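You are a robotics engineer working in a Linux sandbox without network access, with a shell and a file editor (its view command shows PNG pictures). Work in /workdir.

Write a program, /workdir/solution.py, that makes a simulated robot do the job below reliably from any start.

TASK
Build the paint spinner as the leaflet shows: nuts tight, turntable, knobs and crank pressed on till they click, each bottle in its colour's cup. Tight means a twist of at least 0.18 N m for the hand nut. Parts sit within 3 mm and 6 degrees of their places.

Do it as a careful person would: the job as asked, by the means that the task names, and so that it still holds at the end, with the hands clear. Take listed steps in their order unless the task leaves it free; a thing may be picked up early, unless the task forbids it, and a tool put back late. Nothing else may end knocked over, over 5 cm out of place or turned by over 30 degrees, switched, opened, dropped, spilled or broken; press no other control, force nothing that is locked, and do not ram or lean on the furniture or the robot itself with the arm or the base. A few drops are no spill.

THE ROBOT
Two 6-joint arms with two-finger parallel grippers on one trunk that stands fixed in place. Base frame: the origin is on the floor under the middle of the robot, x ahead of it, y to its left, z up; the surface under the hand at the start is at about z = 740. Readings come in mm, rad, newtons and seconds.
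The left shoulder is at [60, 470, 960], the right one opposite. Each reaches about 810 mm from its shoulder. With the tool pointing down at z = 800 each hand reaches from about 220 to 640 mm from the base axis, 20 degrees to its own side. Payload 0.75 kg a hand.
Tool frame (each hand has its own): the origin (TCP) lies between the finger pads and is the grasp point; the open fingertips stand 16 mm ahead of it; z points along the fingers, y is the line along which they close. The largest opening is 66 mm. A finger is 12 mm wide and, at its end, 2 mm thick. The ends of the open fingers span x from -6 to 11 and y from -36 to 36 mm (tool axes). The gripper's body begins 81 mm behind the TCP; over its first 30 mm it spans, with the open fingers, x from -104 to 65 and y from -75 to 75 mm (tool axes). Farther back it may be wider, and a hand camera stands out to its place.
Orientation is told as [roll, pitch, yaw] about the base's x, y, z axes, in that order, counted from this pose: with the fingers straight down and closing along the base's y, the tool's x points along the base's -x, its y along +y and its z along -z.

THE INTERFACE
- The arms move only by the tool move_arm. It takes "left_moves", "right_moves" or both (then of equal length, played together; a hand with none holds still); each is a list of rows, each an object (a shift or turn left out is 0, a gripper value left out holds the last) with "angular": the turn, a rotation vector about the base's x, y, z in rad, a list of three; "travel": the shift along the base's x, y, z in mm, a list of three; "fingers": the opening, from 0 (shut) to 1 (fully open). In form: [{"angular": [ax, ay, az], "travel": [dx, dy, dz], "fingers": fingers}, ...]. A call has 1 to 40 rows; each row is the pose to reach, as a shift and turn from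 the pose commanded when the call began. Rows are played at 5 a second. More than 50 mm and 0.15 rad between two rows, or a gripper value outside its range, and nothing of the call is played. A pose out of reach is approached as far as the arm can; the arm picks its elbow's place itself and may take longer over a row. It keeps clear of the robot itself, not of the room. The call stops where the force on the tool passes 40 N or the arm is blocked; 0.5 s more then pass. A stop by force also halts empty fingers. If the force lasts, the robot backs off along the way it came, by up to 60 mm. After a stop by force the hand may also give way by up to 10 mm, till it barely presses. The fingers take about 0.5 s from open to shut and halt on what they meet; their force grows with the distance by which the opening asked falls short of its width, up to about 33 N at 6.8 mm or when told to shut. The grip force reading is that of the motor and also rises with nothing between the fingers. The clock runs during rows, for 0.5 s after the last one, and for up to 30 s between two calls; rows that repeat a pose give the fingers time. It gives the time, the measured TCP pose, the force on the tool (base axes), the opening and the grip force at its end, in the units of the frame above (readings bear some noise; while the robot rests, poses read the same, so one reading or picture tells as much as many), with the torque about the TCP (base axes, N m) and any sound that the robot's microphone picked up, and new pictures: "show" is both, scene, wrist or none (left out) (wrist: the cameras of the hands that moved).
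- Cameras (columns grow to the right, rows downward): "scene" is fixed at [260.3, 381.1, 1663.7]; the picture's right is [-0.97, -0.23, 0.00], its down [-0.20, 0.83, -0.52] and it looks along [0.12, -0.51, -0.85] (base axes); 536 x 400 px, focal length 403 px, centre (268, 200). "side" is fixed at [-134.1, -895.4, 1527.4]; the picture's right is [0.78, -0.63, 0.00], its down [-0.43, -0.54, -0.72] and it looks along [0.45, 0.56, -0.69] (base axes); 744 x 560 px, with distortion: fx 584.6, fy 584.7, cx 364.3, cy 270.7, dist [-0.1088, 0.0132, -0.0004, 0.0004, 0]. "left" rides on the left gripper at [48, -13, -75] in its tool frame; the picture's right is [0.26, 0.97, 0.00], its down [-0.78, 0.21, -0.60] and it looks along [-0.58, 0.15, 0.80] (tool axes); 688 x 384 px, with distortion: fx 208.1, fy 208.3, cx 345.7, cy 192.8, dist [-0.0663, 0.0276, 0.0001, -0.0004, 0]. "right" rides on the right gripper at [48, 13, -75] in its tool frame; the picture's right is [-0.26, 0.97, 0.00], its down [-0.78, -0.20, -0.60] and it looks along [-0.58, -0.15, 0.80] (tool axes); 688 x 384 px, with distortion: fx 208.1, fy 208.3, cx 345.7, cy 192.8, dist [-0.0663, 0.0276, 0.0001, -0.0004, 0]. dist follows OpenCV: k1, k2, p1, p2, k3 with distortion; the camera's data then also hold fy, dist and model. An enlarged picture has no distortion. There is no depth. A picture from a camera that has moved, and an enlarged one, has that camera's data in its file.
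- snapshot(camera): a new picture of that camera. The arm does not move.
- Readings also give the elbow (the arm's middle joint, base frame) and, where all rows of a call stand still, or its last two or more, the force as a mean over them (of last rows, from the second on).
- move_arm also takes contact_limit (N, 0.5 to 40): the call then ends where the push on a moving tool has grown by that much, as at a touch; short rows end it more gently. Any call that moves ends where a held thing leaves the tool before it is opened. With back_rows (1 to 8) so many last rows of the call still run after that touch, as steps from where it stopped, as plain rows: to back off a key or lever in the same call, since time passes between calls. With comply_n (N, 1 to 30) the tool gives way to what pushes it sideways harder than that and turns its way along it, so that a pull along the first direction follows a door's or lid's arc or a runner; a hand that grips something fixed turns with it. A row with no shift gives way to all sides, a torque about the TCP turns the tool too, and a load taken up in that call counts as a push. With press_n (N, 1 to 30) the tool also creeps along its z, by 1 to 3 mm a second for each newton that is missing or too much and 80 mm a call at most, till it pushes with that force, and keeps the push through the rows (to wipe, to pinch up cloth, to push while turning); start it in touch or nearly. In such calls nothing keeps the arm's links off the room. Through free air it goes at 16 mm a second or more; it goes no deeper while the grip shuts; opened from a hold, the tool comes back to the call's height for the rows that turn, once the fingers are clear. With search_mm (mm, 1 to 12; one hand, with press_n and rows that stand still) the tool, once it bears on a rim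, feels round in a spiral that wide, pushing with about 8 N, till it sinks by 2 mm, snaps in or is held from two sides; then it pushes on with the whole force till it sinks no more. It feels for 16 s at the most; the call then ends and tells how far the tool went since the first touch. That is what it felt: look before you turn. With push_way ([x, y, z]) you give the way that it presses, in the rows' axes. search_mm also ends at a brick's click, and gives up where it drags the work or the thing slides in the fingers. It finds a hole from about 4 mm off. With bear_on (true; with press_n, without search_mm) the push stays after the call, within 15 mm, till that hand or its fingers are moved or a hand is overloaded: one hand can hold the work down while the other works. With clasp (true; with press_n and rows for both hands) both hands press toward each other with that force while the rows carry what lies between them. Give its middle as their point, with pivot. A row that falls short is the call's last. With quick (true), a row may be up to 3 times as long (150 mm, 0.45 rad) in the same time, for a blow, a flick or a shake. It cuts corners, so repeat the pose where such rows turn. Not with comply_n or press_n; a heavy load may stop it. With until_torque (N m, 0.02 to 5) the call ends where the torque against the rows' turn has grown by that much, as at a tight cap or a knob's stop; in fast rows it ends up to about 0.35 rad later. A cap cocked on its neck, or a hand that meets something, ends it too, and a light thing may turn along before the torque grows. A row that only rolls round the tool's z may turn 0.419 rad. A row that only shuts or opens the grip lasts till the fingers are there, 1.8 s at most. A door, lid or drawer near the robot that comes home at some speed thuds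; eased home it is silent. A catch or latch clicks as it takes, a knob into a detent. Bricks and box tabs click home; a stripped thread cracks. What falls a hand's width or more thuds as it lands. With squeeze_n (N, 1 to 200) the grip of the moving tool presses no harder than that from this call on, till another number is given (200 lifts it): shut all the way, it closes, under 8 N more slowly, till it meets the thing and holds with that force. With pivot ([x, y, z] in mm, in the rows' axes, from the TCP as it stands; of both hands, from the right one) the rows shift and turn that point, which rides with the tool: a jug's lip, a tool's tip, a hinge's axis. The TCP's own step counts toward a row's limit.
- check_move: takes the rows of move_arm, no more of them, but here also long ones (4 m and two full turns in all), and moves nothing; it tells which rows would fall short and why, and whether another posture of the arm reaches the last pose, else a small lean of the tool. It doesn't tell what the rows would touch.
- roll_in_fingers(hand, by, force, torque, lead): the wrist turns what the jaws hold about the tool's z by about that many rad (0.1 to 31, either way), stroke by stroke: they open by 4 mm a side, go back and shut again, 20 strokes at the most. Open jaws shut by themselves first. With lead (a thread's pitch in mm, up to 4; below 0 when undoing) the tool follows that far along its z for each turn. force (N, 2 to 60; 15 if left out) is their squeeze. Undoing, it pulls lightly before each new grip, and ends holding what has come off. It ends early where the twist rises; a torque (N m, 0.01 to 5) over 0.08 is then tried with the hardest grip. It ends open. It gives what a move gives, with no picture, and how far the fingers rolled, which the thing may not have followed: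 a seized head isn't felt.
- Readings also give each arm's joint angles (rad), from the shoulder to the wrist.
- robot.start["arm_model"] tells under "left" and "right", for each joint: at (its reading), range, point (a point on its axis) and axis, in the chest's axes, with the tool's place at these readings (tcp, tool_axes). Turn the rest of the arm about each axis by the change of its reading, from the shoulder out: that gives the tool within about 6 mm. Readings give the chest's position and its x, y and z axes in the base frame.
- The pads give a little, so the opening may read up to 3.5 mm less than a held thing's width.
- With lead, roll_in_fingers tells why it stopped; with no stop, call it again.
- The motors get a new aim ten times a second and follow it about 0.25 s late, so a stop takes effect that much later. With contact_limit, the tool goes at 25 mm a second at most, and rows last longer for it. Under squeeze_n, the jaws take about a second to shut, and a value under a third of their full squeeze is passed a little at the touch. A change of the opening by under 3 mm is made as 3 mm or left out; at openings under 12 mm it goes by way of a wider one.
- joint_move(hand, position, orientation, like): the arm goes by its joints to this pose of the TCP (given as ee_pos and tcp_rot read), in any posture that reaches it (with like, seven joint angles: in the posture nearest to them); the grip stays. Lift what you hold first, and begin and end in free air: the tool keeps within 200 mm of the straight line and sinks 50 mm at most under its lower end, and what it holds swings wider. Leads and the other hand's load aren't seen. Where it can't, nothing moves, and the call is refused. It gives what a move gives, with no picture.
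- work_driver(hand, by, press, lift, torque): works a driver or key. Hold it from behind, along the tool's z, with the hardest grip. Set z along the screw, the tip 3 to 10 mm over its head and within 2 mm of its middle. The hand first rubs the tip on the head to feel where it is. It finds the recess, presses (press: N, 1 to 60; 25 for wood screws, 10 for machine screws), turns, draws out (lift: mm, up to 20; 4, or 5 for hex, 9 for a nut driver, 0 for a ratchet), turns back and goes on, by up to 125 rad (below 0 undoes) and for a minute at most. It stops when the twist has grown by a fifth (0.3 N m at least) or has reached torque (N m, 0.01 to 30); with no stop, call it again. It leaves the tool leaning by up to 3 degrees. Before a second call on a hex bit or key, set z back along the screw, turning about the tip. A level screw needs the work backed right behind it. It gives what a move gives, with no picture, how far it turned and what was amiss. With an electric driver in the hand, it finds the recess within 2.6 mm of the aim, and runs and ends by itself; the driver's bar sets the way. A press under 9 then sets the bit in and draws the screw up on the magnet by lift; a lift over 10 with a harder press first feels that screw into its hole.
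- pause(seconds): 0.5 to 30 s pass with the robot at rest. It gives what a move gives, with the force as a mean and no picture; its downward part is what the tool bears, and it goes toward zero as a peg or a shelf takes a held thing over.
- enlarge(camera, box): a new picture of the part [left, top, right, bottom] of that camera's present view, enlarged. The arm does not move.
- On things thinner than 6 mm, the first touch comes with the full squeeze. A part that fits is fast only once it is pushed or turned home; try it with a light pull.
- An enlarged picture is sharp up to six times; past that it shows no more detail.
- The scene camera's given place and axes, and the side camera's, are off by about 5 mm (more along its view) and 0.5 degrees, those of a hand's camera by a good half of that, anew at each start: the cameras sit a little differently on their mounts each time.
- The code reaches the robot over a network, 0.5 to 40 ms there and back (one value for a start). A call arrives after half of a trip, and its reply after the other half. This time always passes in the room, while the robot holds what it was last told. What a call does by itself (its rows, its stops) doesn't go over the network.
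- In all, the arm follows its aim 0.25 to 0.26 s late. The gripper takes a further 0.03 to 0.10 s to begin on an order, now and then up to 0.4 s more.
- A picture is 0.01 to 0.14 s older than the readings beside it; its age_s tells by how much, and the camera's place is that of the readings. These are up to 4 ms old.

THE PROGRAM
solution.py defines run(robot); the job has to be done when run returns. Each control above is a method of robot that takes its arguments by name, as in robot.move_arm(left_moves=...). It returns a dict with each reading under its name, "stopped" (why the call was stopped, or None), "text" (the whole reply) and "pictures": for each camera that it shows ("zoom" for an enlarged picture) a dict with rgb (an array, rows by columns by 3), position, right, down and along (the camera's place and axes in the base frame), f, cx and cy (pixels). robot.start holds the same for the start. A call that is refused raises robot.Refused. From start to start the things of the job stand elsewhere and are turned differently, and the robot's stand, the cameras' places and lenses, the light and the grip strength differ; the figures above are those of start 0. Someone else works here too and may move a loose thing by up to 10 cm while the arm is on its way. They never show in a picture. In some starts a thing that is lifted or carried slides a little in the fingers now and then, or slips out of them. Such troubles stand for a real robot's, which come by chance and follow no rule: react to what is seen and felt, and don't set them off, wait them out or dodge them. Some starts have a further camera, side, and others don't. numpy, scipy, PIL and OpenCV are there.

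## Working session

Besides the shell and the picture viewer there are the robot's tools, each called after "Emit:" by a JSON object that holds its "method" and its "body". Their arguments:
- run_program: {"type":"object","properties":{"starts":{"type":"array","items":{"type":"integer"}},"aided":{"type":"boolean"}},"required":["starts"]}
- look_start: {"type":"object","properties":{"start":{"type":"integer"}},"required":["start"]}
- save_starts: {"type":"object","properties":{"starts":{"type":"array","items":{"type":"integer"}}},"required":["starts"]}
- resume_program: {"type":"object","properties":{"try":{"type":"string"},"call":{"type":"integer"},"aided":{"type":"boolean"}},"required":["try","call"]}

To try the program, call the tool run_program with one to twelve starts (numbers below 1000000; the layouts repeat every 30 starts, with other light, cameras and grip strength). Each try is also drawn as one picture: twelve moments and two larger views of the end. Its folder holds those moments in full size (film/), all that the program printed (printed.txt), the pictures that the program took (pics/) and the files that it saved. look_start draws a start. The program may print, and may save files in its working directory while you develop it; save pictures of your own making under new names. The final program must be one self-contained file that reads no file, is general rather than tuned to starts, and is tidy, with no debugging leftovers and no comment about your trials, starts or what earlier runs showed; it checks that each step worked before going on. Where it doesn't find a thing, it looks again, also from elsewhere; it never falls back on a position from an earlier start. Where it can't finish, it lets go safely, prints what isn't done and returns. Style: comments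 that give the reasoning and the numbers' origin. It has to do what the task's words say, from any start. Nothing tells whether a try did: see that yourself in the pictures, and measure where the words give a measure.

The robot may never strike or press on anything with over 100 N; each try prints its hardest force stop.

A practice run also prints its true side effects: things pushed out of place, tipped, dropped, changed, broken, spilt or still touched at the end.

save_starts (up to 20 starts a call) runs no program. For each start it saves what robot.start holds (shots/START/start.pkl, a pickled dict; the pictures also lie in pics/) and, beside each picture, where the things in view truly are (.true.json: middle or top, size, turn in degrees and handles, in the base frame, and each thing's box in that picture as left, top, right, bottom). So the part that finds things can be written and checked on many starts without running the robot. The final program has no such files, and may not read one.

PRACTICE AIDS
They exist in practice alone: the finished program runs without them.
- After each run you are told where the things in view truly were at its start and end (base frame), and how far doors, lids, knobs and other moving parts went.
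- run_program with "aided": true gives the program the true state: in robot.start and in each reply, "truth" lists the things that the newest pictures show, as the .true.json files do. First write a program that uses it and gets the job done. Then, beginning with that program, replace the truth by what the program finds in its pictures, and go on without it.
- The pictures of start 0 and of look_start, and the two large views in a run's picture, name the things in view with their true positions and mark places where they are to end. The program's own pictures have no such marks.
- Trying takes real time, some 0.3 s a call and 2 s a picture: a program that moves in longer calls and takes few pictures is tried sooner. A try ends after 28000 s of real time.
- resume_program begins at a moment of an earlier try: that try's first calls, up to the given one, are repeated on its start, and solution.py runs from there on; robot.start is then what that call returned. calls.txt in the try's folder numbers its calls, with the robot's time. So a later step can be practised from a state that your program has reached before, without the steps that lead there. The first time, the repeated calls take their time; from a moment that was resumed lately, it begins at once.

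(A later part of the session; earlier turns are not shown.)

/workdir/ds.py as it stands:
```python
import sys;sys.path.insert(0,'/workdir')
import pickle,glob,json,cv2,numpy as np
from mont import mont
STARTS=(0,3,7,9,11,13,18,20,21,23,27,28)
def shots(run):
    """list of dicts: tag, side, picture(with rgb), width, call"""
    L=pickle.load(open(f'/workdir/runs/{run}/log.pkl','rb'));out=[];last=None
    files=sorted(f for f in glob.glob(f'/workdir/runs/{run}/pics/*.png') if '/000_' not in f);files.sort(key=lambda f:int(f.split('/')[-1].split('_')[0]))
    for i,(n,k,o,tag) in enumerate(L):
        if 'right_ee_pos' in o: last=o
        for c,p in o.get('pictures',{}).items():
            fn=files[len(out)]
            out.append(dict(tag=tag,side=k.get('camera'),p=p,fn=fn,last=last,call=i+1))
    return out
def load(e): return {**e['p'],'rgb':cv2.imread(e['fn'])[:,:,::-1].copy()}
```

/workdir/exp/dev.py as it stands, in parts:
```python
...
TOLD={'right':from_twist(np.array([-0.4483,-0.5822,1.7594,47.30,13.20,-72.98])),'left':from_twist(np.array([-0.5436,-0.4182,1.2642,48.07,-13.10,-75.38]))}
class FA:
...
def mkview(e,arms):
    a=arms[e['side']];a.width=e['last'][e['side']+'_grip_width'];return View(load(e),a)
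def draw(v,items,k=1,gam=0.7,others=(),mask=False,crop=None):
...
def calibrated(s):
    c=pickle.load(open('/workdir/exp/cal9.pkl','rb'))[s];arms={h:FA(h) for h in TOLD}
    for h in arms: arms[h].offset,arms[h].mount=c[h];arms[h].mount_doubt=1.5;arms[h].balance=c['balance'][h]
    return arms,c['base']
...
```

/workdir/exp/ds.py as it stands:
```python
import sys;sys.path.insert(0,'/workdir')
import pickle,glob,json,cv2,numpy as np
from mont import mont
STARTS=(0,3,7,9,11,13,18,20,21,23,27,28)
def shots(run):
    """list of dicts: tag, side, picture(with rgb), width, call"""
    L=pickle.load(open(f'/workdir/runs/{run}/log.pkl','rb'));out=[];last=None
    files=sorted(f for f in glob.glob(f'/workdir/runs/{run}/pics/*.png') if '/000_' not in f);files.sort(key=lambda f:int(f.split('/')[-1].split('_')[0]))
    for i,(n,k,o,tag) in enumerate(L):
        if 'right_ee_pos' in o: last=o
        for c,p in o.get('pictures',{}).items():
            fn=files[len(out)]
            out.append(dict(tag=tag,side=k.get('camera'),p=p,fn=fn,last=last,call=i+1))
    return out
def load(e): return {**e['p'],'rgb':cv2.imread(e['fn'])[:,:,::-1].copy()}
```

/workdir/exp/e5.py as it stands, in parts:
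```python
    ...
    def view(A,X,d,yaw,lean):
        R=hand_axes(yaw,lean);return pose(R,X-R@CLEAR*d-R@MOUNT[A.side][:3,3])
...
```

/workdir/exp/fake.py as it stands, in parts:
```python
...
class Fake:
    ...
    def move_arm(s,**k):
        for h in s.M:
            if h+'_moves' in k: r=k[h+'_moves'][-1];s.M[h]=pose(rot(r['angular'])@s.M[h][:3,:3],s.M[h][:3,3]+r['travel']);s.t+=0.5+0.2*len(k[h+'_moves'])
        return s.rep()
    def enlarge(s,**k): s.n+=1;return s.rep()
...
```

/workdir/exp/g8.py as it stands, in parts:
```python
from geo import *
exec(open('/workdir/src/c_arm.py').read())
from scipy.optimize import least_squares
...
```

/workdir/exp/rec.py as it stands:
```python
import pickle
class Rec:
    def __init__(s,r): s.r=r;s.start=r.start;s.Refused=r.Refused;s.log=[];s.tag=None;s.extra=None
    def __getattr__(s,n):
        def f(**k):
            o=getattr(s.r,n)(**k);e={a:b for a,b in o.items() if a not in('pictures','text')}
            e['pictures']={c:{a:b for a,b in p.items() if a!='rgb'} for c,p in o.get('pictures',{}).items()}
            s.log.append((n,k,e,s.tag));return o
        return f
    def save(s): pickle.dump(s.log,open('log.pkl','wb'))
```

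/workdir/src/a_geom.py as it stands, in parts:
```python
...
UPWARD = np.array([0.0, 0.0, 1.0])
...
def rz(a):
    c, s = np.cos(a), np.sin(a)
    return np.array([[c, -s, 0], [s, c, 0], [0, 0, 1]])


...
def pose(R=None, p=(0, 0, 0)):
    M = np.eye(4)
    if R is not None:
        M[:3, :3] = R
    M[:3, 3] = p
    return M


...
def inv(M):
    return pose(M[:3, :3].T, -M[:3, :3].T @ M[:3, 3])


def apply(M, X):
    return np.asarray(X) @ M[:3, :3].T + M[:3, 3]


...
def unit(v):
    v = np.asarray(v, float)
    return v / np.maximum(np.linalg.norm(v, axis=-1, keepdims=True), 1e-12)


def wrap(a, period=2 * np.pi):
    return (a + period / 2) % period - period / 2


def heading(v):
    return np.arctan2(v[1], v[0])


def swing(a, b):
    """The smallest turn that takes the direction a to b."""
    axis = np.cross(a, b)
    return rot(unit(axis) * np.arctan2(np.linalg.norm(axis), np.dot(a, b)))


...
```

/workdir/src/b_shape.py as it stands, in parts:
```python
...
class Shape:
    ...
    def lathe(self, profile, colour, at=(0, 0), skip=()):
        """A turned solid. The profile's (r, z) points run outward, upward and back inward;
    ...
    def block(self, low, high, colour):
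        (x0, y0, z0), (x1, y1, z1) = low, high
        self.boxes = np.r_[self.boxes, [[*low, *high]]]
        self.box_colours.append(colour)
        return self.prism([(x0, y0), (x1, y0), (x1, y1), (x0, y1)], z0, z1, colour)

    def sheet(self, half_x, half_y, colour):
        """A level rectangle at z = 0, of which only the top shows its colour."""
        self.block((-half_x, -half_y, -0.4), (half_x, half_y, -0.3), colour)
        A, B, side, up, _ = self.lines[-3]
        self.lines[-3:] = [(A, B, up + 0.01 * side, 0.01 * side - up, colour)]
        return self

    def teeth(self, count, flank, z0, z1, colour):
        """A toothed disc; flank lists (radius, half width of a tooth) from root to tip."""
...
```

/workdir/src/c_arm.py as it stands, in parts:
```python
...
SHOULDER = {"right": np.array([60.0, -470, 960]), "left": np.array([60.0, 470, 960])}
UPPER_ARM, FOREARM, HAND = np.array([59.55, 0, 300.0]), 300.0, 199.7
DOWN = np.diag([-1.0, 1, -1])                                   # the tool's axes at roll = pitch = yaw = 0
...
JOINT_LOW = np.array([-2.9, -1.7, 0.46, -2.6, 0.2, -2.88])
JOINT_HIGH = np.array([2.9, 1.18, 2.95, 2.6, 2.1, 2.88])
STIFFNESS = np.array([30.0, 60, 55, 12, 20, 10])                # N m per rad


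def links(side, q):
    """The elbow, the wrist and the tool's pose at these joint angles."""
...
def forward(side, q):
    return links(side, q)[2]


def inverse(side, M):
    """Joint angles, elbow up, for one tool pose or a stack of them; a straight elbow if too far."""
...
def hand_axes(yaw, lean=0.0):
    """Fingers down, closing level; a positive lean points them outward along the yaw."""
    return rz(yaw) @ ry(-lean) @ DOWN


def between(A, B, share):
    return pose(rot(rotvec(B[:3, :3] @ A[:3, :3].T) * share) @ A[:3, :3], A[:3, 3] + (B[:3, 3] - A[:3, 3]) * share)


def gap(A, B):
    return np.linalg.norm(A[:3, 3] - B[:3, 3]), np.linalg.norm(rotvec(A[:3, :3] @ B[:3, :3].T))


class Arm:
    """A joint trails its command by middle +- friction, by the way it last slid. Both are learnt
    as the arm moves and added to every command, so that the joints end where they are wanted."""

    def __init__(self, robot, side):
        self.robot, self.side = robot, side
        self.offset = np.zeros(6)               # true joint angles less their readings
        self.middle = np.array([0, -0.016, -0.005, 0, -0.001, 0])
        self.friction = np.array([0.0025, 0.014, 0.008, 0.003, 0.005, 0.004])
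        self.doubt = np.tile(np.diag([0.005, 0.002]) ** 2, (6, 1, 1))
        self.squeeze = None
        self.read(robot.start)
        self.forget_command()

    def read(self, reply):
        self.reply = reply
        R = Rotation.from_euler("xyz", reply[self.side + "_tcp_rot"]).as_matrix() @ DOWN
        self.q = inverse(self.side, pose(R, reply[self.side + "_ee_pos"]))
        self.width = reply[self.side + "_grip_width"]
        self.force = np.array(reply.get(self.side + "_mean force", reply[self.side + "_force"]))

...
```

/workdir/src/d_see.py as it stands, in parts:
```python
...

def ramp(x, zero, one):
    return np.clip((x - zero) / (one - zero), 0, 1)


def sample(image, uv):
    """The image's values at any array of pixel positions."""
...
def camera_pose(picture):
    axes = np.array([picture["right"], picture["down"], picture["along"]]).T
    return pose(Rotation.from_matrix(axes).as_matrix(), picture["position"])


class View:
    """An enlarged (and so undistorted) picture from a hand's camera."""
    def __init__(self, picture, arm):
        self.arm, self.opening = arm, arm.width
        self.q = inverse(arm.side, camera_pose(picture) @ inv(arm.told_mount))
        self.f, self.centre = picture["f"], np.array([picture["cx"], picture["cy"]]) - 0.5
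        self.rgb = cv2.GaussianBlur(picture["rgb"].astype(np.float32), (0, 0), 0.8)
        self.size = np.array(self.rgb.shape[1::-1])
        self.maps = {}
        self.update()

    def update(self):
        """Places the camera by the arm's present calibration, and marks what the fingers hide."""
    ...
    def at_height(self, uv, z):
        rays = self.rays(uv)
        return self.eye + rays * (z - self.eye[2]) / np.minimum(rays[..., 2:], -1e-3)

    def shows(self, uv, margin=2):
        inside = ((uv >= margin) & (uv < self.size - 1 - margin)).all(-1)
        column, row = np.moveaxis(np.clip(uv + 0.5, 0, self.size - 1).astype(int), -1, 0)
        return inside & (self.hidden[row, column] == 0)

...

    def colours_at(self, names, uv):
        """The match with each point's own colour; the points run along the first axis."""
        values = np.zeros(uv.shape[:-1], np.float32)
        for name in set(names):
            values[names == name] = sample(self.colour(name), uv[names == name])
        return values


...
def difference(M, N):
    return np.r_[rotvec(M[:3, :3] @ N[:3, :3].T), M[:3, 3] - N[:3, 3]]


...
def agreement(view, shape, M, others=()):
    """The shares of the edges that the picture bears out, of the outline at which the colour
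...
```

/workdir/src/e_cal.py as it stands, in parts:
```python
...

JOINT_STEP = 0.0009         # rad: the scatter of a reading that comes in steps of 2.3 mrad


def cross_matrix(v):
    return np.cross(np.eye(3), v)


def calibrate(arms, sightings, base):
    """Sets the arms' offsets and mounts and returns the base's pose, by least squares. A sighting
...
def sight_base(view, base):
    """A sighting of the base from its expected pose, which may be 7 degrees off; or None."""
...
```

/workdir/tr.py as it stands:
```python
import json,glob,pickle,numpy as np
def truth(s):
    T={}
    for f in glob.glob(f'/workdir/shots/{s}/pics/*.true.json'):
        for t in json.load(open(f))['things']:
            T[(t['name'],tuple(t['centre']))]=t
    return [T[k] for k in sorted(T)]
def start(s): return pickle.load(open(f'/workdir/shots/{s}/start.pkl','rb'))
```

View /workdir/v/a.jpg

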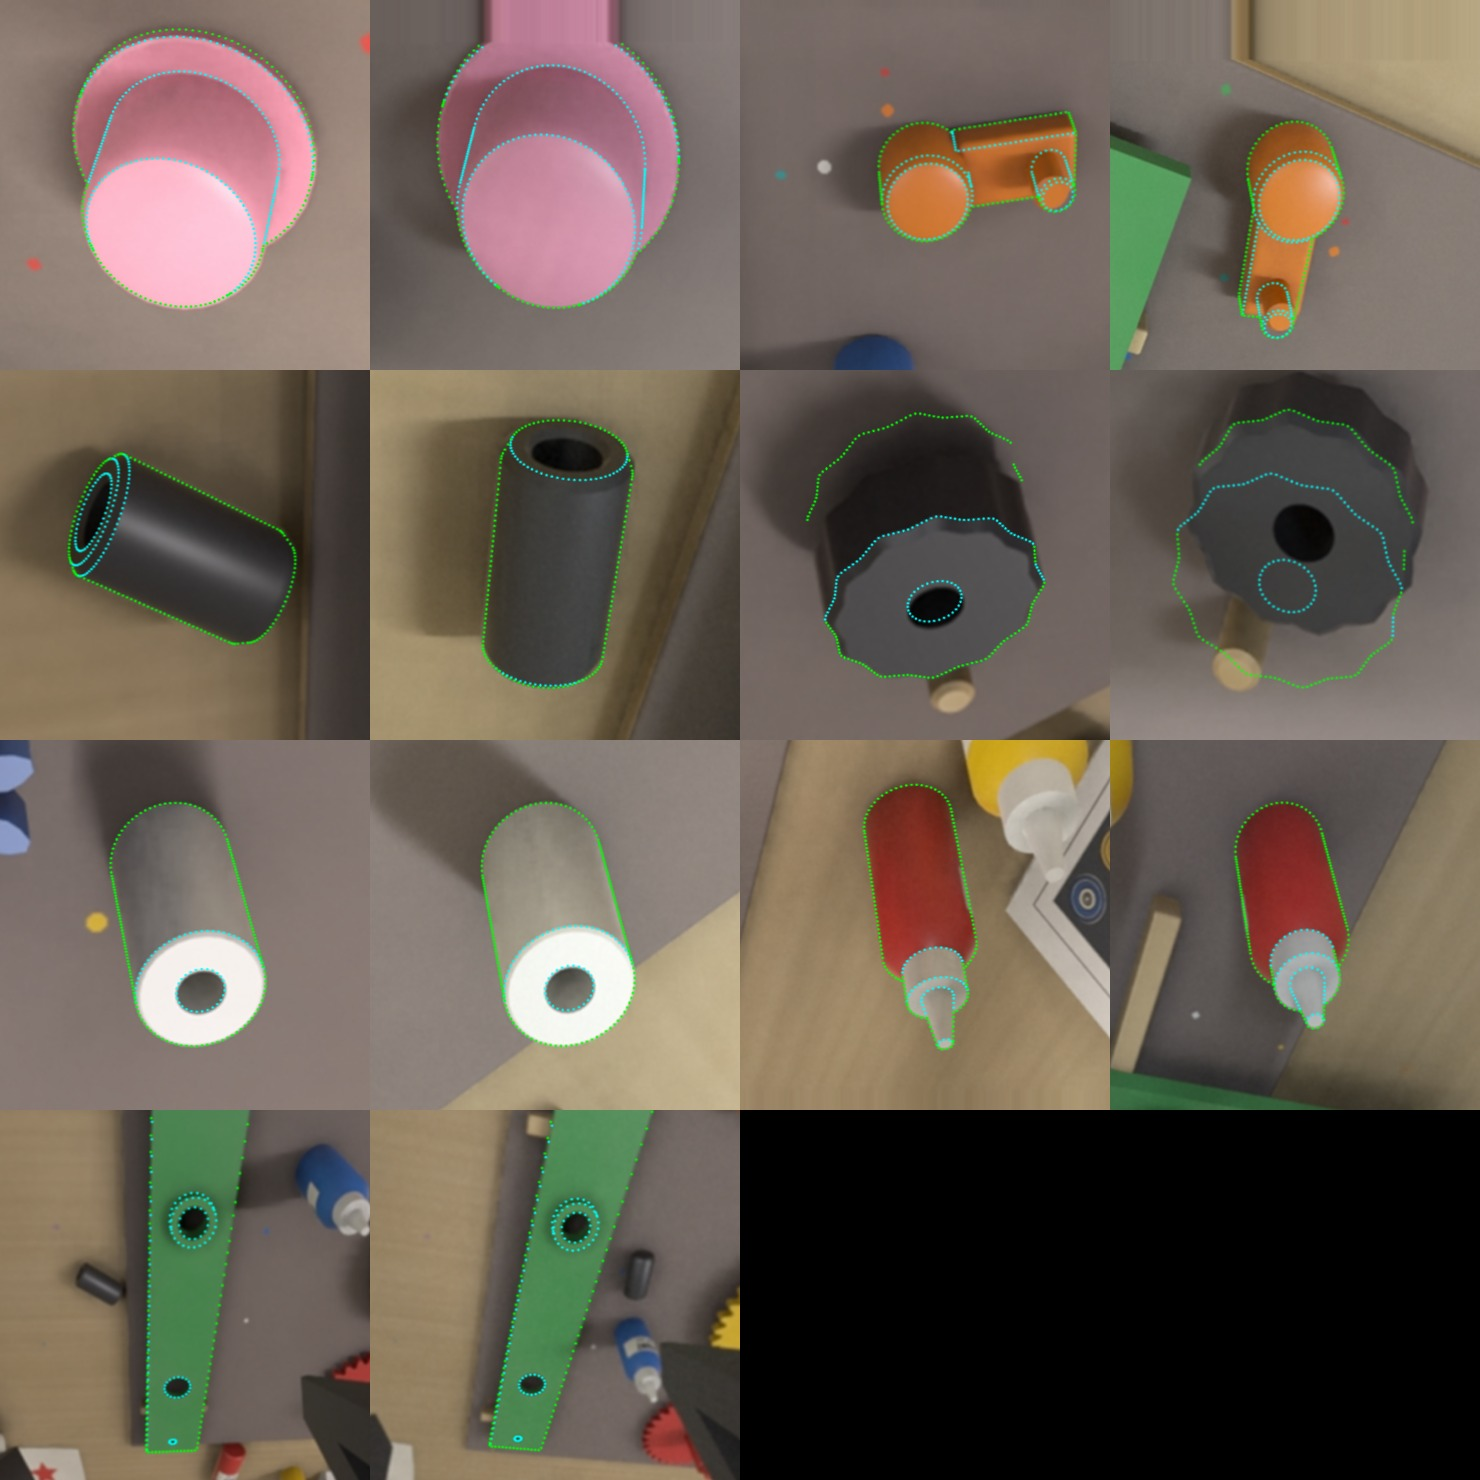

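```bash
cd /workdir
cat > src/c_parts.py <<'EOF'


# ---------------------------------------------------------------------------------------------
# The kit. Sizes (mm) and colours were measured in the hand cameras' pictures. A part's frame has
# its origin in the middle of its foot and z along its axis.
# ---------------------------------------------------------------------------------------------

TABLE, MAT, PLATE = 740.0, 746.0, 748.0     # heights of the table, the parts' mats and the base's top
WOOD = np.array([160, 135, 98], np.float32)     # the table's colour, by which the cameras are balanced
HUES = {        # hue and its half width in degrees, least saturation
    "red": (358, 12, 0.34), "orange": (24, 7, 0.56), "yellow": (49, 8, 0.52), "green": (125, 22, 0.3),
    "teal": (175, 14, 0.3), "blue": (215, 15, 0.36), "purple": (268, 16, 0.26), "pink": (340, 11, 0.22),
}


def ramp(x, zero, one):
    return np.clip((x - zero) / (one - zero), 0, 1)


def colour_match(name, h, s, v):
    band = lambda middle, half: ramp(abs(wrap(h - middle, 360)), half + 6, half - 2)
    if name in HUES:
        middle, half, least = HUES[name]
        return band(middle, half) * ramp(s, least - 0.06, least + 0.06) * ramp(v, 0.05, 0.1)
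    blueness = s * np.cos(np.radians(h - 218))
    if name == "plate":
        return ramp(v, 0.68, 0.6) * ramp(v, 0.15, 0.2) * ramp(blueness, -0.06, 0) * ramp(s, 0.35, 0.25)
    if name == "white":
        return ramp(s, 0.2, 0.13) * ramp(v, 0.5, 0.62)
    if name == "black":
        return ramp(v, 0.36, 0.27) * ramp(s, 0.3, 0.2)
    if name == "wood":
        return band(36, 5) * ramp(s, 0.22, 0.28) * ramp(s, 0.58, 0.52) * ramp(v, 0.15, 0.22)
    if name == "mat":
        return band(12, 16) * ramp(s, 0.04, 0.08) * ramp(s, 0.3, 0.24) * ramp(v, 0.12, 0.18) * ramp(v, 0.62, 0.55)
    return 0 * h


PIN_Y = 10.1                                    # the pins and posts stand in a row along the base's x
CRANK_X, DOUBLE_X, SPINDLE_X, POST_X = 75.3, 15.1, -45.1, 137.5
PIN_TOP, POST_TOP, CUP_TOP = 28.2, 54.5, 17.5
CUPS = {"red": (48.2, -63), "yellow": (90.3, -63), "blue": (132.4, -63)}
WHEEL = [(41.6, 3.1), (45, 2.1), (47.3, 0.82)]      # the flanks of the 30-tooth wheels
PINION = [(11.6, 2.16), (15, 2.29), (17.5, 0.84)]   # and of the 10-tooth pinions


def rod(r, z0, z1, bevel):
    return [(r, z0), (r, z1 - bevel), (r - bevel, z1), (0, z1)]


def base_shape():
    shape = Shape().sheet(154.7, 84.8, "plate")
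    for x in (CRANK_X, DOUBLE_X, SPINDLE_X):
        shape.lathe(rod(3, 0, PIN_TOP, 1.6), "steel", (x, PIN_Y), skip=(0, 1))
    for x in (-POST_X, POST_X):
        shape.lathe(rod(3, 0, POST_TOP, 1.3), "steel", (x, PIN_Y), skip=(0, 1))
    for colour, place in CUPS.items():
        shape.lathe([(15.8, 0), (15.8, CUP_TOP), (12.6, CUP_TOP), (12.6, 0)], colour, place, skip=(3,))
    return shape


def bridge_shape():
    shape = Shape().block((-150, -23.1, 0), (150, 23.1, 5.8), "green")
    shape.lathe([(12.55, 5.8), (12.55, 12), (8.1, 12), (8.1, 7)], "green", (SPINDLE_X, 0), skip=(3,))
    for x, r in ((CRANK_X, 10.15), (-POST_X, 3.1), (POST_X, 3.1)):
        shape.lathe([(r + 1, 5.82), (r, 5.82), (r, 5.5)], "green", (x, 0), skip=(0, 2))
    return shape


def bottle_shape(colour):
    return (Shape().lathe([(0, 0), (11, 0), (11.9, 1), (11.9, 46), (7.6, 51.7)], colour, skip=(4,))
            .lathe([(7.6, 51.7), (7.6, 61), (4, 61), (1.9, 75), (0, 75)], "white"))


BASE = base_shape()
SHAPES = {
    "crank gear": Shape().teeth(30, WHEEL, 2.2, 10, "red")
    .lathe([(9.3, 10), (9.3, 50.6), (8.7, 51.2)] + rod(6, 51.2, 60, 0.8), "red"),
    "double gear": Shape().teeth(30, WHEEL, 13.5, 21.2, "yellow")
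    .lathe([(9.85, 21.2), (9.85, 32.7), (3.2, 32.7), (3.2, 21.2)], "yellow", skip=(3,)),
    "spindle": Shape().teeth(10, PINION, 11.9, 21.8, "blue").lathe([(0, 0), (10.4, 0), (10.4, 11.9)], "blue", skip=(2,))
    .lathe([(7.95, 21.8), (7.95, 52.9), (7.35, 53.5)] + rod(5.4, 53.5, 63.8, 0.8), "blue"),
    "spacer": Shape().lathe([(3.4, 0), (8.6, 0), (9, 0.5), (9, 33.3), (8.6, 33.8), (3.4, 33.8), (3.4, 0)], "white", skip=(2, 3)),
    "bridge": bridge_shape(),
    "nut": Shape().lathe([(3.2, 0), (12.5, 0), (12.5, 14.8), (3.2, 14.8), (3.2, 0)], "black"),
    "guard": Shape().lathe([(13.6, 0), (67.6, 0), (75.1, 44), (71.9, 44), (65.2, 3), (13.6, 3), (13.6, 0)], "teal"),
    "turntable": Shape().lathe([(0, 0), (38, 0), (38, 3), (8.75, 3), (8, 20.7), (0, 20.7)], "purple"),
    "dish": Shape().lathe([(9.5, 0.3), (40.9, 0), (54.3, 14), (40.7, 0.6), (9.5, 0.3)], "white", skip=(1,)),
    "knob": Shape().lathe([(0, 0), (18.05, 0), (18.05, 2), (13, 2), (13, 20.6), (12.05, 22.55), (0, 22.55)], "pink"),
    "crank": Shape().lathe([(0, 0)] + rod(10.55, 0, 15.8, 1.2), "orange").block((8, -7.1, 0), (35.7, 7.1, 8.4), "orange")
    .lathe(rod(4.05, 8.4, 21, 0.6), "orange", (29.6, 0)),
    "grip": Shape().lathe([(4.6, 8), (4.6, 0), (6.9, 0), (7.85, 1), (7.85, 25.4), (6.8, 27.4), (0, 27.4)], "black", skip=(0,)),
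    **{colour + " bottle": bottle_shape(colour) for colour in CUPS},
}


def finger_blocks(opening,doubt):
    out=[]
    for sg in(-1,1):
        for pts in ([(x,u,z) for z,xs,us in((17,(-6,7),(0,2)),(-35,(-20,22),(0,22))) for x in xs for u in us],[(x,u,z) for z in(-28,-65) for x in(-20,27) for u in(0,22)]):
            P=np.array(pts,float);P[:,1]=sg*(P[:,1]+opening/2)
            out.append((P[:,None]+doubt*np.r_[np.eye(3),-np.eye(3)]).reshape(-1,3))
    return out
EOF
python3 - <<'EOF'
s=open('/workdir/src/d_see.py').read()
s=s.replace('''def ramp(x, zero, one):
    return np.clip((x - zero) / (one - zero), 0, 1)


''','')
open('/workdir/src/d_see.py','w').write(s)
s=open('/workdir/src/c_arm.py').read()
s=s[:s.index('class Arm:')].replace("STIFFNESS = np.array([30.0, 60, 55, 12, 20, 10])                # N m per rad\n","READING_STEP = np.array([2.35, 2.35, 2.35, 2.35, 1.75, 1.75]) / 1000     # rad\nWIDE_OPEN = 66.0\n")
s+='''def lag(side, q):
    """How far each joint's command has to lead it in a slow move: a share for the arm's weight
    and one against the way it turns, for friction. Both were measured over the work space."""
    _, wrist, M = links(side, q)
    outward = rz(q[0])[:, 0]
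    reach = (wrist + 100 * M[:3, 2] - SHOULDER[side]) @ outward
    weight = np.array([0, -0.0485 * reach, -6, 1, -1 - 5 * M[:3, 2] @ outward, 0])
    friction = np.array([2, 9 + 0.0205 * reach, 7, 1.5, 3.5, 2])
    return weight / 1000, friction / 1000


class Arm:
    """Moves an arm by its joints, with their lag added to every command."""

    def __init__(self, robot, side):
        self.robot, self.side = robot, side
        self.offset = np.zeros(6)               # true joint angles less their readings
        self.q, self.squeeze = np.zeros(6), None
        self.read(robot.start)
        self.command = self.q.copy()
        self.told_mount = inv(self.read_pose) @ camera_pose(robot.start["pictures"][side])
        self.mount, self.mount_doubt = self.told_mount.copy(), 5.0
        self.balance, self.woods = np.full(3, 1 / 255, np.float32), []

    def read(self, reply):
        self.reply = reply
        R = Rotation.from_euler("xyz", reply[self.side + "_tcp_rot"]).as_matrix() @ DOWN
        self.read_pose = pose(R, reply[self.side + "_ee_pos"])
        self.take_reading(self.read_pose)
        self.width = reply[self.side + "_grip_width"]
        self.force = np.array(reply.get(self.side + "_mean force", reply[self.side + "_force"]))

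    def take_reading(self, M):
        """The readings come in steps; within a step, a joint is taken to be where it was sent."""
        q = inverse(self.side, M)
        self.q = np.clip(self.q, q - READING_STEP / 2, q + READING_STEP / 2)

    @property
    def tool(self):
        return forward(self.side, self.q + self.offset)

    def joints_for(self, M):
        return inverse(self.side, M) - self.offset

    def send(self, commands, opening=None, **options):
        """Plays joint commands as rows, split where a step is longer than a row may be."""
        steps, last = [], self.command
        for command in commands:
            far, turn = gap(forward(self.side, last), forward(self.side, command))
            count = int(max(far / 46, turn / 0.14)) + 1
            steps += [last + (command - last) * (k + 1) / count for k in range(count)]
            last = command
        for k in range(0, len(steps), 40):
            start, rows = forward(self.side, self.command), []
            for command in steps[k:k + 40]:
                d = difference(forward(self.side, command), start)
                rows.append({"angular": d[:3].tolist(), "travel": d[3:].tolist()})
                if opening is not None:
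                    rows[-1]["fingers"] = float(np.clip(opening / WIDE_OPEN, 0, 1))
            self.read(self.robot.move_arm(**{self.side + "_moves": rows}, **options))
            if self.reply["stopped"]:               # the robot then holds the pose that it has got to
                self.command = self.q.copy()
                return False
            self.command = command
        return True

    def follow(self, path, opening=None, learn=True, **options):
        """Plays joint angles, one set for each row. The robot doesn't report its command, so
        after a free move it is taken to lead each joint that has turned by just that joint's lag."""
        commands, last, lead, way = [], self.q, self.command - self.q, np.zeros(6)
        for q in path:
            moving = abs(q - last) > 0.0005
            way, last = np.where(moving, np.sign(q - last), way), np.where(moving, q, last)
            weight, friction = lag(self.side, last)
            lead = np.where(way != 0, weight + way * friction, lead)
            commands.append(last + lead)
        self.q = last
        done = self.send(commands, opening, **options)
        if done and learn:
            self.command = np.where(way != 0, self.q + lead, self.command)
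        return done

    def line(self, goal, step):
        """Joint angles along a straight line to a tool pose, in rows of this many mm."""
        start = self.tool
        far, turn = gap(start, goal)
        count = int(max(far, turn * 300) / step) + 1
        return [self.joints_for(between(start, goal, (k + 1) / count)) for k in range(count)]

    def move(self, goal, step=8.0, opening=None, **options):
        return self.follow(self.line(goal, step), opening, **options)

    def settle(self, goal, within=0.6, tries=4):
        """Corrects the pose till the tool is where it belongs."""
        for _ in range(tries):
            far, turn = gap(self.tool, goal)
            if max(far, turn * 150) < within or not self.move(goal, 4):
                break

    def swing_to(self, q, opening=None):
        """A fast move in free air, straight in the joints, with a soft start and end."""
        middle = forward(self.side, (self.q + q) / 2)
        far = gap(forward(self.side, self.q), middle)[0] + gap(middle, forward(self.side, q))[0]
        count = int(max(far / 40, abs(q - self.q).max() / 0.12)) + 1
        shares = np.r_[0.4, np.arange(1, count), count - 0.35, count - 0.1, count] / count
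        return self.follow([self.q + (q - self.q) * s for s in np.sort(shares)], opening, learn=False)

    def fingers(self, opening, squeeze=None):
        options = {}
        if squeeze is not None and squeeze != self.squeeze:
            self.squeeze = options["squeeze_n"] = squeeze
        return self.send([self.command], opening, **options)

    def look(self, X=None, size=None):
        """An enlarged picture that is size mm high at the place X; else the camera's whole view."""
        lens = self.robot.start["pictures"][self.side]
        whole = np.array(lens["rgb"].shape[1::-1], float)
        corner, span = np.zeros(2), whole
        if X is not None:
            x, y, z = apply(inv(self.tool @ self.mount), X)
            z = max(z, 20)
            span = whole * np.clip(size * lens["f"] / z / whole[1], 1 / 6, 1)
            bend = 1 + lens["dist"][0] * min((x * x + y * y) / z ** 2, 1)
            middle = np.array([x, y]) / z * bend * lens["f"] + (lens["cx"], lens["cy"])
            corner = np.clip(middle - span / 2, 0, whole - span)
        picture = self.robot.enlarge(camera=self.side, box=np.r_[corner, corner + span].tolist())["pictures"]["zoom"]
        self.take_reading(camera_pose(picture) @ inv(self.told_mount))
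        return View(picture, self)

    def viewpoint(self, X, distance, R):
        """The tool pose with these axes from which the camera sees X clear of the fingers."""
        return pose(R, X - R @ (CLEAR_SIGHT * distance + self.mount[:3, 3]))


CLEAR_SIGHT = unit([-0.24, 0, 1])       # in the tool's axes: between the picture's top and the fingers
'''
open('/workdir/src/c_arm.py','w').write(s)
s=open('/workdir/src/d_see.py').read()
s=s.replace('''        self.arm, self.opening = arm, arm.width
        self.q = inverse(arm.side, camera_pose(picture) @ inv(arm.told_mount))
''','''        self.arm, self.opening, self.q = arm, arm.width, arm.q
''')
s=s.replace('''    def colours_at(self''','''    def note_wood(self):
        """Balances the camera's colours by the table's, over all views so far."""
        rgb = self.rgb[::4, ::4]
        h, s, v = cv2.split(cv2.cvtColor(rgb / 255, cv2.COLOR_RGB2HSV))
        wood = (h > 22) & (h < 60) & (s > 0.25) & (s < 0.65) & (v > 0.3)
        if wood.mean() > 0.05:
            self.arm.woods.append(np.median(rgb[wood], axis=0))
            self.arm.balance = (WOOD / np.median(self.arm.woods, axis=0) / 255).astype(np.float32)

    def colours_at(self''')
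open('/workdir/src/d_see.py','w').write(s)
s=open('/workdir/exp/dev.py').read()
s=s.replace("a.width=e['last'][e['side']+'_grip_width'];return View(load(e),a)","a.width=e['last'][e['side']+'_grip_width'];a.q=inverse(a.side,camera_pose(e['p'])@inv(a.told_mount));return View(load(e),a)")
open('/workdir/exp/dev.py','w').write(s)
EOF
python3 - <<'EOF'
import sys;sys.path.insert(0,'/workdir/exp')
from dev import *
st=start(0);print({k:(v if k!='rgb' else v.shape) for k,v in st['pictures']['right'].items()});print(st['right_ee_pos'],st['right_tcp_rot'])
for s in range(0,30,4):
    st=start(s);A=Arm(type('R',(),{'start':st}),'right');print(difference(A.told_mount,TOLD['right'])*([1e3]*3+[1]*3))
EOF
```

```text
{'position': array([ 413.1, -361.7, 1104.5]), 'right': array([ 0.25,  0.97, -0.01]), 'down': array([ 0.78, -0.2 ,  0.59]), 'along': array([ 0.57, -0.16, -0.81]), 'f': 208.1, 'cx': 345.7, 'cy': 192.8, 'fy': 208.3, 'dist': array([-0.07,  0.03,  0.  , -0.  ,  0.  ]), 'model': 'radial', 'age_s': 0.033, 'rgb': (384, 688, 3)}
[459.7, -375.1, 1031.2] [-0.005, 0.011, 0.002]
[ 1.03 -1.21 -0.77  0.08 -0.07  0.13]
[-0.01 -0.59  1.2  -0.19 -0.06  0.09]
[-0.5   0.64 -2.17  0.04  0.    0.06]
[ 0.14  0.17 -1.91 -0.06 -0.01 -0.19]
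[ 1.19  0.72 -0.89 -0.1   0.43  0.18]
[-0.26 -2.32  0.24  0.26 -0.2   0.16]
[-0.3  -1.28 -0.24  0.03  0.1  -0.15]
[ 0.32 -1.39  0.51 -0.03  0.09  0.24]
```

```bash
cd /workdir && python3 - <<'EOF'
import sys;sys.path.insert(0,'/workdir/exp')
from dev import *
for s in (0,7):
  for h in TOLD:
    D=[];Q=[]
    for e in shots(f'009_start{s}'):
        if e['side']==h:
            r=e['last'];M=pose(Rotation.from_euler('xyz',r[h+'_tcp_rot']).as_matrix()@DOWN,r[h+'_ee_pos'])
            D.append(difference(inv(M)@camera_pose(e['p']),TOLD[h])*([1e3]*3+[1]*3));j=np.array(r[h+'_joint angles'])[[0,1,3,4,5,6]]
            Q.append((inverse(h,M)-j)*1e3)
    D=np.array(D);print(s,h,'med',np.median(D,0),'mad',np.median(abs(D-np.median(D,0)),0),'ik-joint',np.median(Q,0),np.std(Q,0))
print(e['p'],r[h+'_tcp_rot'],r[h+'_joint angles']);np.set_printoptions(precision=6);print(e['p']['right'],start(0)['pictures']['right']['right'])
EOF
```

```text
0 right med [-0.07 -0.51 -0.19 -0.02  0.02 -0.  ] mad [0.42 0.51 0.46 0.1  0.08 0.15] ik-joint [ 0.02 -0.34  0.27 -0.07 -0.74  0.41] [0.79 0.84 1.07 1.06 1.22 1.28]
0 left med [-0.52 -0.46  0.06  0.04  0.01 -0.02] mad [0.38 0.47 0.49 0.09 0.11 0.09] ik-joint [-1805.04     0.08    -0.24     3.94    -1.38   -10.83] [ 637.06    0.71    1.19  841.66    1.34 1489.02]
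7 right med [ 0.05  0.73 -0.17 -0.04  0.04 -0.03] mad [0.49 0.39 0.39 0.11 0.1  0.1 ] ik-joint [ 0.03 -0.29  0.56  0.18 -1.02  0.31] [0.8  0.84 1.35 1.04 1.25 1.32]
7 left med [ 0.54  0.37 -0.34  0.02 -0.05 -0.05] mad [0.45 0.68 0.46 0.12 0.07 0.07] ik-joint [-1793.64    -0.04     0.48    -0.26    -1.09     2.37] [ 631.41    0.96    1.34  795.5     1.41 1676.64]
{'position': array([437. ,  43.3, 969.1]), 'right': array([-0.8 ,  0.58, -0.13]), 'down': array([0.1 , 0.35, 0.93]), 'along': array([ 0.59,  0.73, -0.34]), 'f': 538.1, 'cx': 383.6, 'cy': 427.0, 'age_s': 0.113} [0.009, -0.593, 0.726] [0.901, 0.815, 0.0, 0.831, -0.59, 1.548, 1.658]
[-0.8046  0.5783 -0.1349] [ 0.2534  0.9674 -0.0081]
```

```bash
cd /workdir && python3 - <<'EOF'
import sys;sys.path.insert(0,'/workdir/exp')
from dev import *
SG={'right':np.ones(6),'left':np.array([-1,1,1,-1,1,-1])}
for s in (0,7):
  for h in TOLD:
    D=[];E=[]
    for e in shots(f'009_start{s}'):
        if e['side']==h:
            r=e['last'];j=np.array(r[h+'_joint angles'])[[0,1,3,4,5,6]]*SG[h];M=forward(h,j)
            D.append(difference(inv(M)@camera_pose(e['p']),TOLD[h])*([1e3]*3+[1]*3))
    D=np.array(D);print(s,h,'med',np.median(D,0),'mad',np.median(abs(D-np.median(D,0)),0))
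for s in range(0,30,5):
    st=start(s);h='right';j=np.array(st[h+'_joint angles'])[[0,1,3,4,5,6]]*SG[h];print(difference(inv(forward(h,j))@camera_pose(st['pictures'][h]),TOLD[h])*([1e3]*3+[1]*3))
J=np.array([e['last']['right_joint angles'] for e in shots('009_start0')]);print(np.unique(np.round(J[:,0]/0.00235%1,1)))
EOF
```

```text
0 right med [ 0.06 -1.44  0.38 -0.06  0.02  0.07] mad [0.44 0.71 0.6  0.12 0.19 0.26]
0 left med [-0.63 -1.6  -0.2   0.   -0.23  0.01] mad [0.57 0.88 0.97 0.2  0.16 0.19]
7 right med [-0.32 -0.28  0.61 -0.05  0.1  -0.03] mad [0.52 0.5  0.63 0.17 0.21 0.24]
7 left med [ 0.67 -0.31 -1.52  0.04 -0.03  0.25] mad [0.43 0.88 0.48 0.11 0.1  0.25]
[ 0.49 -0.62 -0.69 -0.13  0.17  0.4 ]
[ 0.97 -1.02  0.28  0.24  0.36  0.28]
[-1.3  -1.4  -1.65  0.02 -0.25 -0.08]
[ 1.67  2.23 -2.89  0.07  0.12  0.39]
[-0.74 -2.03  2.18 -0.47 -0.22 -0.22]
[ 0.38  0.95  0.71  0.4  -0.09 -0.12]
[0.  0.1 0.2 0.3 0.4 0.5 0.6 0.7 0.8 0.9 1. ]
```

```bash
cd /workdir && python3 - <<'EOF'
import sys;sys.path.insert(0,'/workdir/exp')
from dev import *
for s in (0,7):
    h='right';A={'joint':[],'pose':[],'pic':[]}
    for e in shots(f'009_start{s}'):
        if e['side']==h:
            r=e['last'];A['joint'].append(np.array(r[h+'_joint angles'])[[0,1,3,4,5,6]])
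            A['pose'].append(inverse(h,pose(Rotation.from_euler('xyz',r[h+'_tcp_rot']).as_matrix()@DOWN,r[h+'_ee_pos'])));A['pic'].append(inverse(h,camera_pose(e['p'])@inv(TOLD[h])))
    for k,Q in A.items():
        Q=np.array(Q);P=np.arange(1.2,3.2,0.00005)/1e3;o=''
        for j in range(6):
            z=abs(np.exp(2j*np.pi*Q[:,j][None]/P[:,None]).mean(1));z[abs(P-0.002)<2e-5]=0;o+=' %.4f:%.2f'%(P[z.argmax()]*1e3,z.max())
        print(s,k,o)
    for a,b in(('joint','pose'),('joint','pic'),('pose','pic')): print(a,b,(1.48*np.median(abs((d:=np.array(A[a])-np.array(A[b]))-np.median(d,0)),0))*1e3)
EOF
```

```text
0 joint  1.7455:0.55 2.3413:0.45 2.3415:0.57 2.3423:0.58 2.3412:0.54 2.3417:0.67
0 pose  1.4261:0.44 2.0390:0.41 1.5247:0.37 1.5912:0.39 2.3958:0.36 2.3819:0.39
0 pic  1.6028:0.39 1.7211:0.40 1.3096:0.39 1.8850:0.41 1.6273:0.42 1.4963:0.39
joint pose [1.02 0.97 0.9  0.77 1.44 1.19]
joint pic [0.86 1.06 0.85 0.88 1.31 1.05]
pose pic [0.33 0.64 0.53 0.77 0.94 0.86]
7 joint  2.3416:0.56 2.3420:0.64 2.3417:0.60 1.7456:0.59 2.3423:0.52 2.3418:0.58
7 pose  2.9014:0.47 1.3762:0.32 3.1981:0.35 2.4545:0.32 1.8081:0.32 1.7366:0.38
7 pic  1.8778:0.43 1.3397:0.40 2.4078:0.38 1.3006:0.37 1.8210:0.31 3.1406:0.39
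joint pose [0.88 1.   1.15 0.85 0.97 1.18]
joint pic [0.91 0.85 1.09 0.67 0.89 0.78]
pose pic [0.42 0.72 0.94 0.56 0.91 0.95]
```

```bash
cd /workdir
python3 - <<'EOF'
s=open('/workdir/src/c_arm.py').read()
s=s.replace("READING_STEP = np.array([2.35, 2.35, 2.35, 2.35, 1.75, 1.75]) / 1000     # rad\n","")
s=s.replace('''        self.q, self.squeeze = np.zeros(6), None
''','''        self.squeeze = None
''')
s=s.replace('''        self.told_mount = inv(self.read_pose) @''','''        self.told_mount = inv(self.tool) @''')
s=s.replace('''        self.read_pose = pose(R, reply[self.side + "_ee_pos"])
        self.take_reading(self.read_pose)
''','''        self.q = inverse(self.side, pose(R, reply[self.side + "_ee_pos"]))
''')
s=s[:s.index('    def take_reading')]+s[s.index('    @property\n    def tool'):]
s=s.replace("abs(q - last) > 0.0005","abs(q - last) > 0.001").replace("        self.q = last\n","")
s=s.replace("self.take_reading(camera_pose(picture) @ inv(self.told_mount))","self.q = inverse(self.side, camera_pose(picture) @ inv(self.told_mount))")
open('/workdir/src/c_arm.py','w').write(s)
s=open('/workdir/src/e_cal.py').read()
s=s.replace("JOINT_STEP = 0.0009         # rad: the scatter of a reading that comes in steps of 2.3 mrad\n\n\ndef cross_matrix(v):\n    return np.cross(np.eye(3), v)\n","JOINT_SCATTER = 0.0009      # rad: what a joint's reading errs by, beyond its zero\n").replace("JOINT_STEP","JOINT_SCATTER")
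s+='''

def spot_base(view):
    """A sighting of the base from its plate's colour alone, or None."""
    found = []
    mask = cv2.morphologyEx((view.colour("plate") > 0.5).astype(np.uint8), cv2.MORPH_OPEN, np.ones((5, 5)))
    for outline in cv2.findContours(mask & (1 - view.hidden), cv2.RETR_EXTERNAL, cv2.CHAIN_APPROX_NONE)[0]:
        middle, sides, angle = cv2.minAreaRect(view.at_height(outline[:, 0], PLATE)[:, :2].astype(np.float32))
        if 220 < max(sides) < 420 and 120 < min(sides) < 240:
            for half_turn in (0, 180):
                yaw = np.radians(angle + half_turn + 90 * (sides[0] < sides[1]))
                found.append(sight_base(view, pose(rz(yaw), (*middle, PLATE))))
    found = [sighting for sighting in found if sighting]
    return max(found, key=lambda s: sum(agreement(view, BASE, view.pose @ s[1])[:2]), default=None)


def looking_from(arm, wrist, X, roll):
    """Joint angles with the wrist at that place and the camera on X."""
    R = swing(-UPWARD, unit(X - wrist)) @ hand_axes(heading(X - SHOULDER[arm.side]) + roll)
    for _ in range(4):
        R = swing(R @ CLEAR_SIGHT, unit(X - wrist - R @ (arm.mount[:3, 3] + (0, 0, HAND)))) @ R
    return arm.joints_for(pose(R, wrist + R[:, 2] * HAND))


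def within_range(q):
    return ((q > JOINT_LOW) & (q < JOINT_HIGH)).all(-1)


# Where the wrist goes for the calibration, well above all things on the table: its distance from
# the shoulder, its bearing from the base's (toward the robot's middle), its height and the hand's roll.
CALIBRATION_POSES = [(330, 0, 1130, 0), (450, 0.25, 1170, -0.7), (230, 0.1, 1120, -1.6), (380, -0.1, 1260, -2.4),
                     (300, -0.6, 1130, -0.6), (470, 0, 1220, 0), (430, -0.25, 1150, 0.9), (250, -0.45, 1200, 1.9),
                     (420, 0, 1290, 2.5), (280, 0.4, 1230, 0.6)]
PARKED = {"right": np.array([-0.5, -0.5, 1.9, 0, 1.6, 0]), "left": np.array([0.5, -0.5, 1.9, 0, 1.6, 0])}
'''
open('/workdir/src/e_cal.py','w').write(s)
EOF
cat > src/f_start.py <<'EOF'


class Failure(Exception):
    """A step that can't be done."""


def find_base(arm, views):
    """Looks over the table from high up till the base shows."""
    for bearing, reach in ((0.5, 480), (0.9, 560), (0.1, 480), (0.5, 680), (0.5, 330), (1.2, 560), (-0.3, 480)):
        way = rz(bearing)[:, 0]
        X = np.r_[(SHOULDER[arm.side] + way * reach)[:2], PLATE]
        arm.swing_to(looking_from(arm, SHOULDER[arm.side] + way * 0.6 * reach + (0, 0, 340), X, 0), WIDE_OPEN)
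        view = arm.look(X, 520)
        view.note_wood()
        views.append(view)
        sighting = spot_base(view)
        if sighting:
            M = view.pose @ sighting[1]
            return pose(rz(heading(M[:3, 0])), (*M[:2, 3], PLATE))
    raise Failure("the base wasn't found")


def calibrate_arms(arms, views):
    """Finds the base, calibrates both arms on it and returns its pose."""
    right, left = arms
    left.swing_to(PARKED["left"], WIDE_OPEN)
    base, sightings = find_base(right, views), []
    for arm, inward in ((right, 1), (left, -1)):
        count = len(sightings)
        bearing = heading(base[:3, 3] - SHOULDER[arm.side])
        for reach, aside, height, roll in CALIBRATION_POSES:
            wrist = np.r_[(SHOULDER[arm.side] + rz(bearing + inward * aside)[:, 0] * reach)[:2], height]
            q = looking_from(arm, wrist, base[:3, 3], roll)
            if within_range(q):
                arm.swing_to(q)
                view = arm.look(base[:3, 3], 300)
                view.note_wood()
                views.append(view)
                sighting = sight_base(view, base)
                if sighting:
                    sightings.append(sighting)
                    base = calibrate(arms, sightings, base)[0]
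        if len(sightings) < count + 4:
            raise Failure(f"the {arm.side} hand's camera couldn't be calibrated")
        arm.mount_doubt = 1.5
        arm.swing_to(PARKED[arm.side])
    for view in views:
        view.update()
    return base
EOF
cat > exp/e6.py <<'EOF'
def run(robot):
    robot=Rec(robot);R,L=arms=[Arm(robot,s) for s in('right','left')];views=[];robot.tag='cal'
    base=calibrate_arms(arms,views)
    pickle.dump({**{a.side:(a.offset,a.mount,a.told_mount,a.balance) for a in arms},'base':base},open('cal.pkl','wb'))
    b=[t for t in robot.start['truth'] if t['name']=='spinner base'];print(base[:2,3],np.degrees(heading(base[:3,0])),b and (b[0]['centre'],b[0]['yaw']),len(views),R.reply['t'])
    P=np.array([330,20,1000.]);out=[]
    L.swing_to(L.joints_for(pose(hand_axes(-1.0),P)))
    for wrist,ops,yaws in(((330,-480,1130),(66,0),np.arange(8)*0.7-2.5),((380,-450,1000),(25,),np.arange(8)*0.7-2.2)):
        q=looking_from(R,np.array(wrist,float),P+(0,0,80),0);print(q);R.swing_to(q)
        for y in yaws:
            L.swing_to(L.joints_for(pose(hand_axes(-1.0+y),P)))
            for o in ops:
                L.fingers(o);L.fingers(o);robot.tag='hand';v=R.look(P+(0,0,90),280);out.append((L.tool,L.width,v.pose,v.f,v.centre,v.rgb.astype(np.uint8)))
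    pickle.dump(out,open('hand.pkl','wb'));robot.save()
EOF
cat > build.sh <<'EOF'
#!/bin/bash
# usage: build.sh [experiment files...]
cd /workdir; cat $(cat src/ORDER) "$@" > solution.py; python3 -m py_compile solution.py && wc -l solution.py
EOF
chmod +x build.sh; echo src/a_geom.py src/b_shape.py src/c_parts.py src/c_arm.py src/d_see.py src/e_cal.py src/f_start.py > src/ORDER
sed -i "s#^for _f in.*#for _f in open('/workdir/src/ORDER').read().split(): exec(compile(open('/workdir/'+_f).read(),'/workdir/'+_f,'exec'))#" exp/dev.py
./build.sh exp/rec.py exp/e6.py; python3 - <<'EOF'
import sys;sys.path.insert(0,'/workdir/exp')
from dev import *
for s in (0,3,9):
    arms,base=calibrated(s);S=[e for e in shots(f'009_start{s}') if e['tag']=='cal'];a0={h:FA(h) for h in TOLD};a0['right'].woods=[]
    for i in (0,3,4,7):
        v=mkview(S[i],a0);v.note_wood();t=time.time();r=spot_base(v);print(s,i,None if r is None else difference(v.pose@r[1],base)*([57]*3+[1]*3),time.time()-t)
EOF
```

```text
886 solution.py
0 0 [-1.31 -1.24  0.33  8.93 -3.78  3.3 ] 0.1983327865600586
0 3 [-0.95 -1.66 -0.78  7.7  -6.46  1.51] 0.2008218765258789
0 4 [-0.39 -2.1   0.08 17.46  0.03  8.4 ] 0.22092700004577637
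0 7 [ -1.39  -0.93  -0.66   4.99 -13.84   0.17] 0.20769190788269043
3 0 [-0.31 -0.62  0.49  6.33 -0.08 -3.05] 0.20583200454711914
3 3 [-0.16 -0.4   0.18  2.87  5.73 -5.29] 0.17490077018737793
3 4 [-0.09 -0.66  0.72  9.64  3.46 -0.18] 0.2223217487335205
3 7 [-0.38 -0.17  0.05 -1.12  0.33 -7.06] 0.2088174819946289
9 0 [ 2.32  1.24 -2.31 -4.8   7.85 -0.93] 0.16974115371704102
9 3 [  2.73   1.64  -0.03 -13.04  19.36  -0.55] 0.21152853965759277
9 4 [  2.03   2.4   -0.88 -18.61  10.31 -10.94] 0.17084550857543945
9 7 [ 2.42  1.51 -0.76 -7.96 19.82  2.23] 0.157881498336792
```

Emit:
{"method": "run_program", "body": {"starts": [1], "aided": true}}

```text
start 1: the program ran to its end; ended at 198 s after 137 calls; force stops 0; side effects: none; picture: runs/010_start1/film.png
truly, at the start (base frame, mm): spinner base middle [432.0, -273.0, 771.0], turned 161.0 degrees; crank gear middle [497.0, -532.0, 776.0], turned -100.0 degrees; double gear middle [379.0, -512.0, 762.0], turned -100.0 degrees; spindle gear middle [481.0, -78.0, 778.0], turned -92.0 degrees; spacer middle [394.0, -43.0, 763.0], turned -95.0 degrees; spacer middle [312.0, -406.0, 757.0], turned 7.0 degrees; gear bridge middle [370.0, -681.0, 762.0], turned -10.0 degrees; splash guard middle [564.0, 96.0, 768.0], turned -95.0 degrees; paper dish middle [344.0, 114.0, 753.0], turned 0.0 degrees; squeeze bottle middle [513.0, -613.0, 783.0], turned -54.0 degrees; squeeze bottle middle [622.0, -580.0, 778.0], turned -118.0 degrees; squeeze bottle middle [345.0, -582.0, 783.0], turned 85.0 degrees; hand nut middle [357.0, -16.0, 753.0], turned -9.0 degrees; hand nut middle [283.0, -509.0, 753.0], turned 98.0 degrees; crank middle [270.0, -570.0, 756.0], turned -10.0 degrees; crank grip middle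 [253.0, -613.0, 754.0], turned -136.0 degrees
truly, at the end (base frame, mm): spinner base middle [432.0, -273.0, 771.0], turned 161.0 degrees; crank gear middle [497.0, -532.0, 776.0], turned -100.0 degrees; double gear middle [379.0, -512.0, 762.0], turned -100.0 degrees; spindle gear middle [481.0, -78.0, 778.0], turned -92.0 degrees; spacer middle [394.0, -43.0, 763.0], turned -95.0 degrees; spacer middle [312.0, -406.0, 757.0], turned 7.0 degrees; gear bridge middle [370.0, -681.0, 762.0], turned -10.0 degrees; splash guard middle [564.0, 96.0, 768.0], turned -95.0 degrees; paper dish middle [344.0, 114.0, 753.0], turned 0.0 degrees; squeeze bottle middle [513.0, -613.0, 783.0], turned -54.0 degrees; squeeze bottle middle [622.0, -580.0, 778.0], turned -118.0 degrees; squeeze bottle middle [345.0, -582.0, 783.0], turned 85.0 degrees; hand nut middle [357.0, -16.0, 753.0], turned -9.0 degrees; hand nut middle [283.0, -509.0, 753.0], turned 98.0 degrees; crank middle [270.0, -570.0, 756.0], turned -10.0 degrees; crank grip middle [253.0, -613.0, 754.0], turned -136.0 degrees
[ 432.72923233 -278.61113808] 160.4754412200757 ([432.0, -273.0, 771.0], 161.0) 21 46.3
[-0.00725262 -0.18498612  2.2217597   1.34171081  1.53706416 -1.50309156]
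[ 0.09218631  0.25982817  2.20660462  1.53410066  1.68240843 -1.82744904]
```

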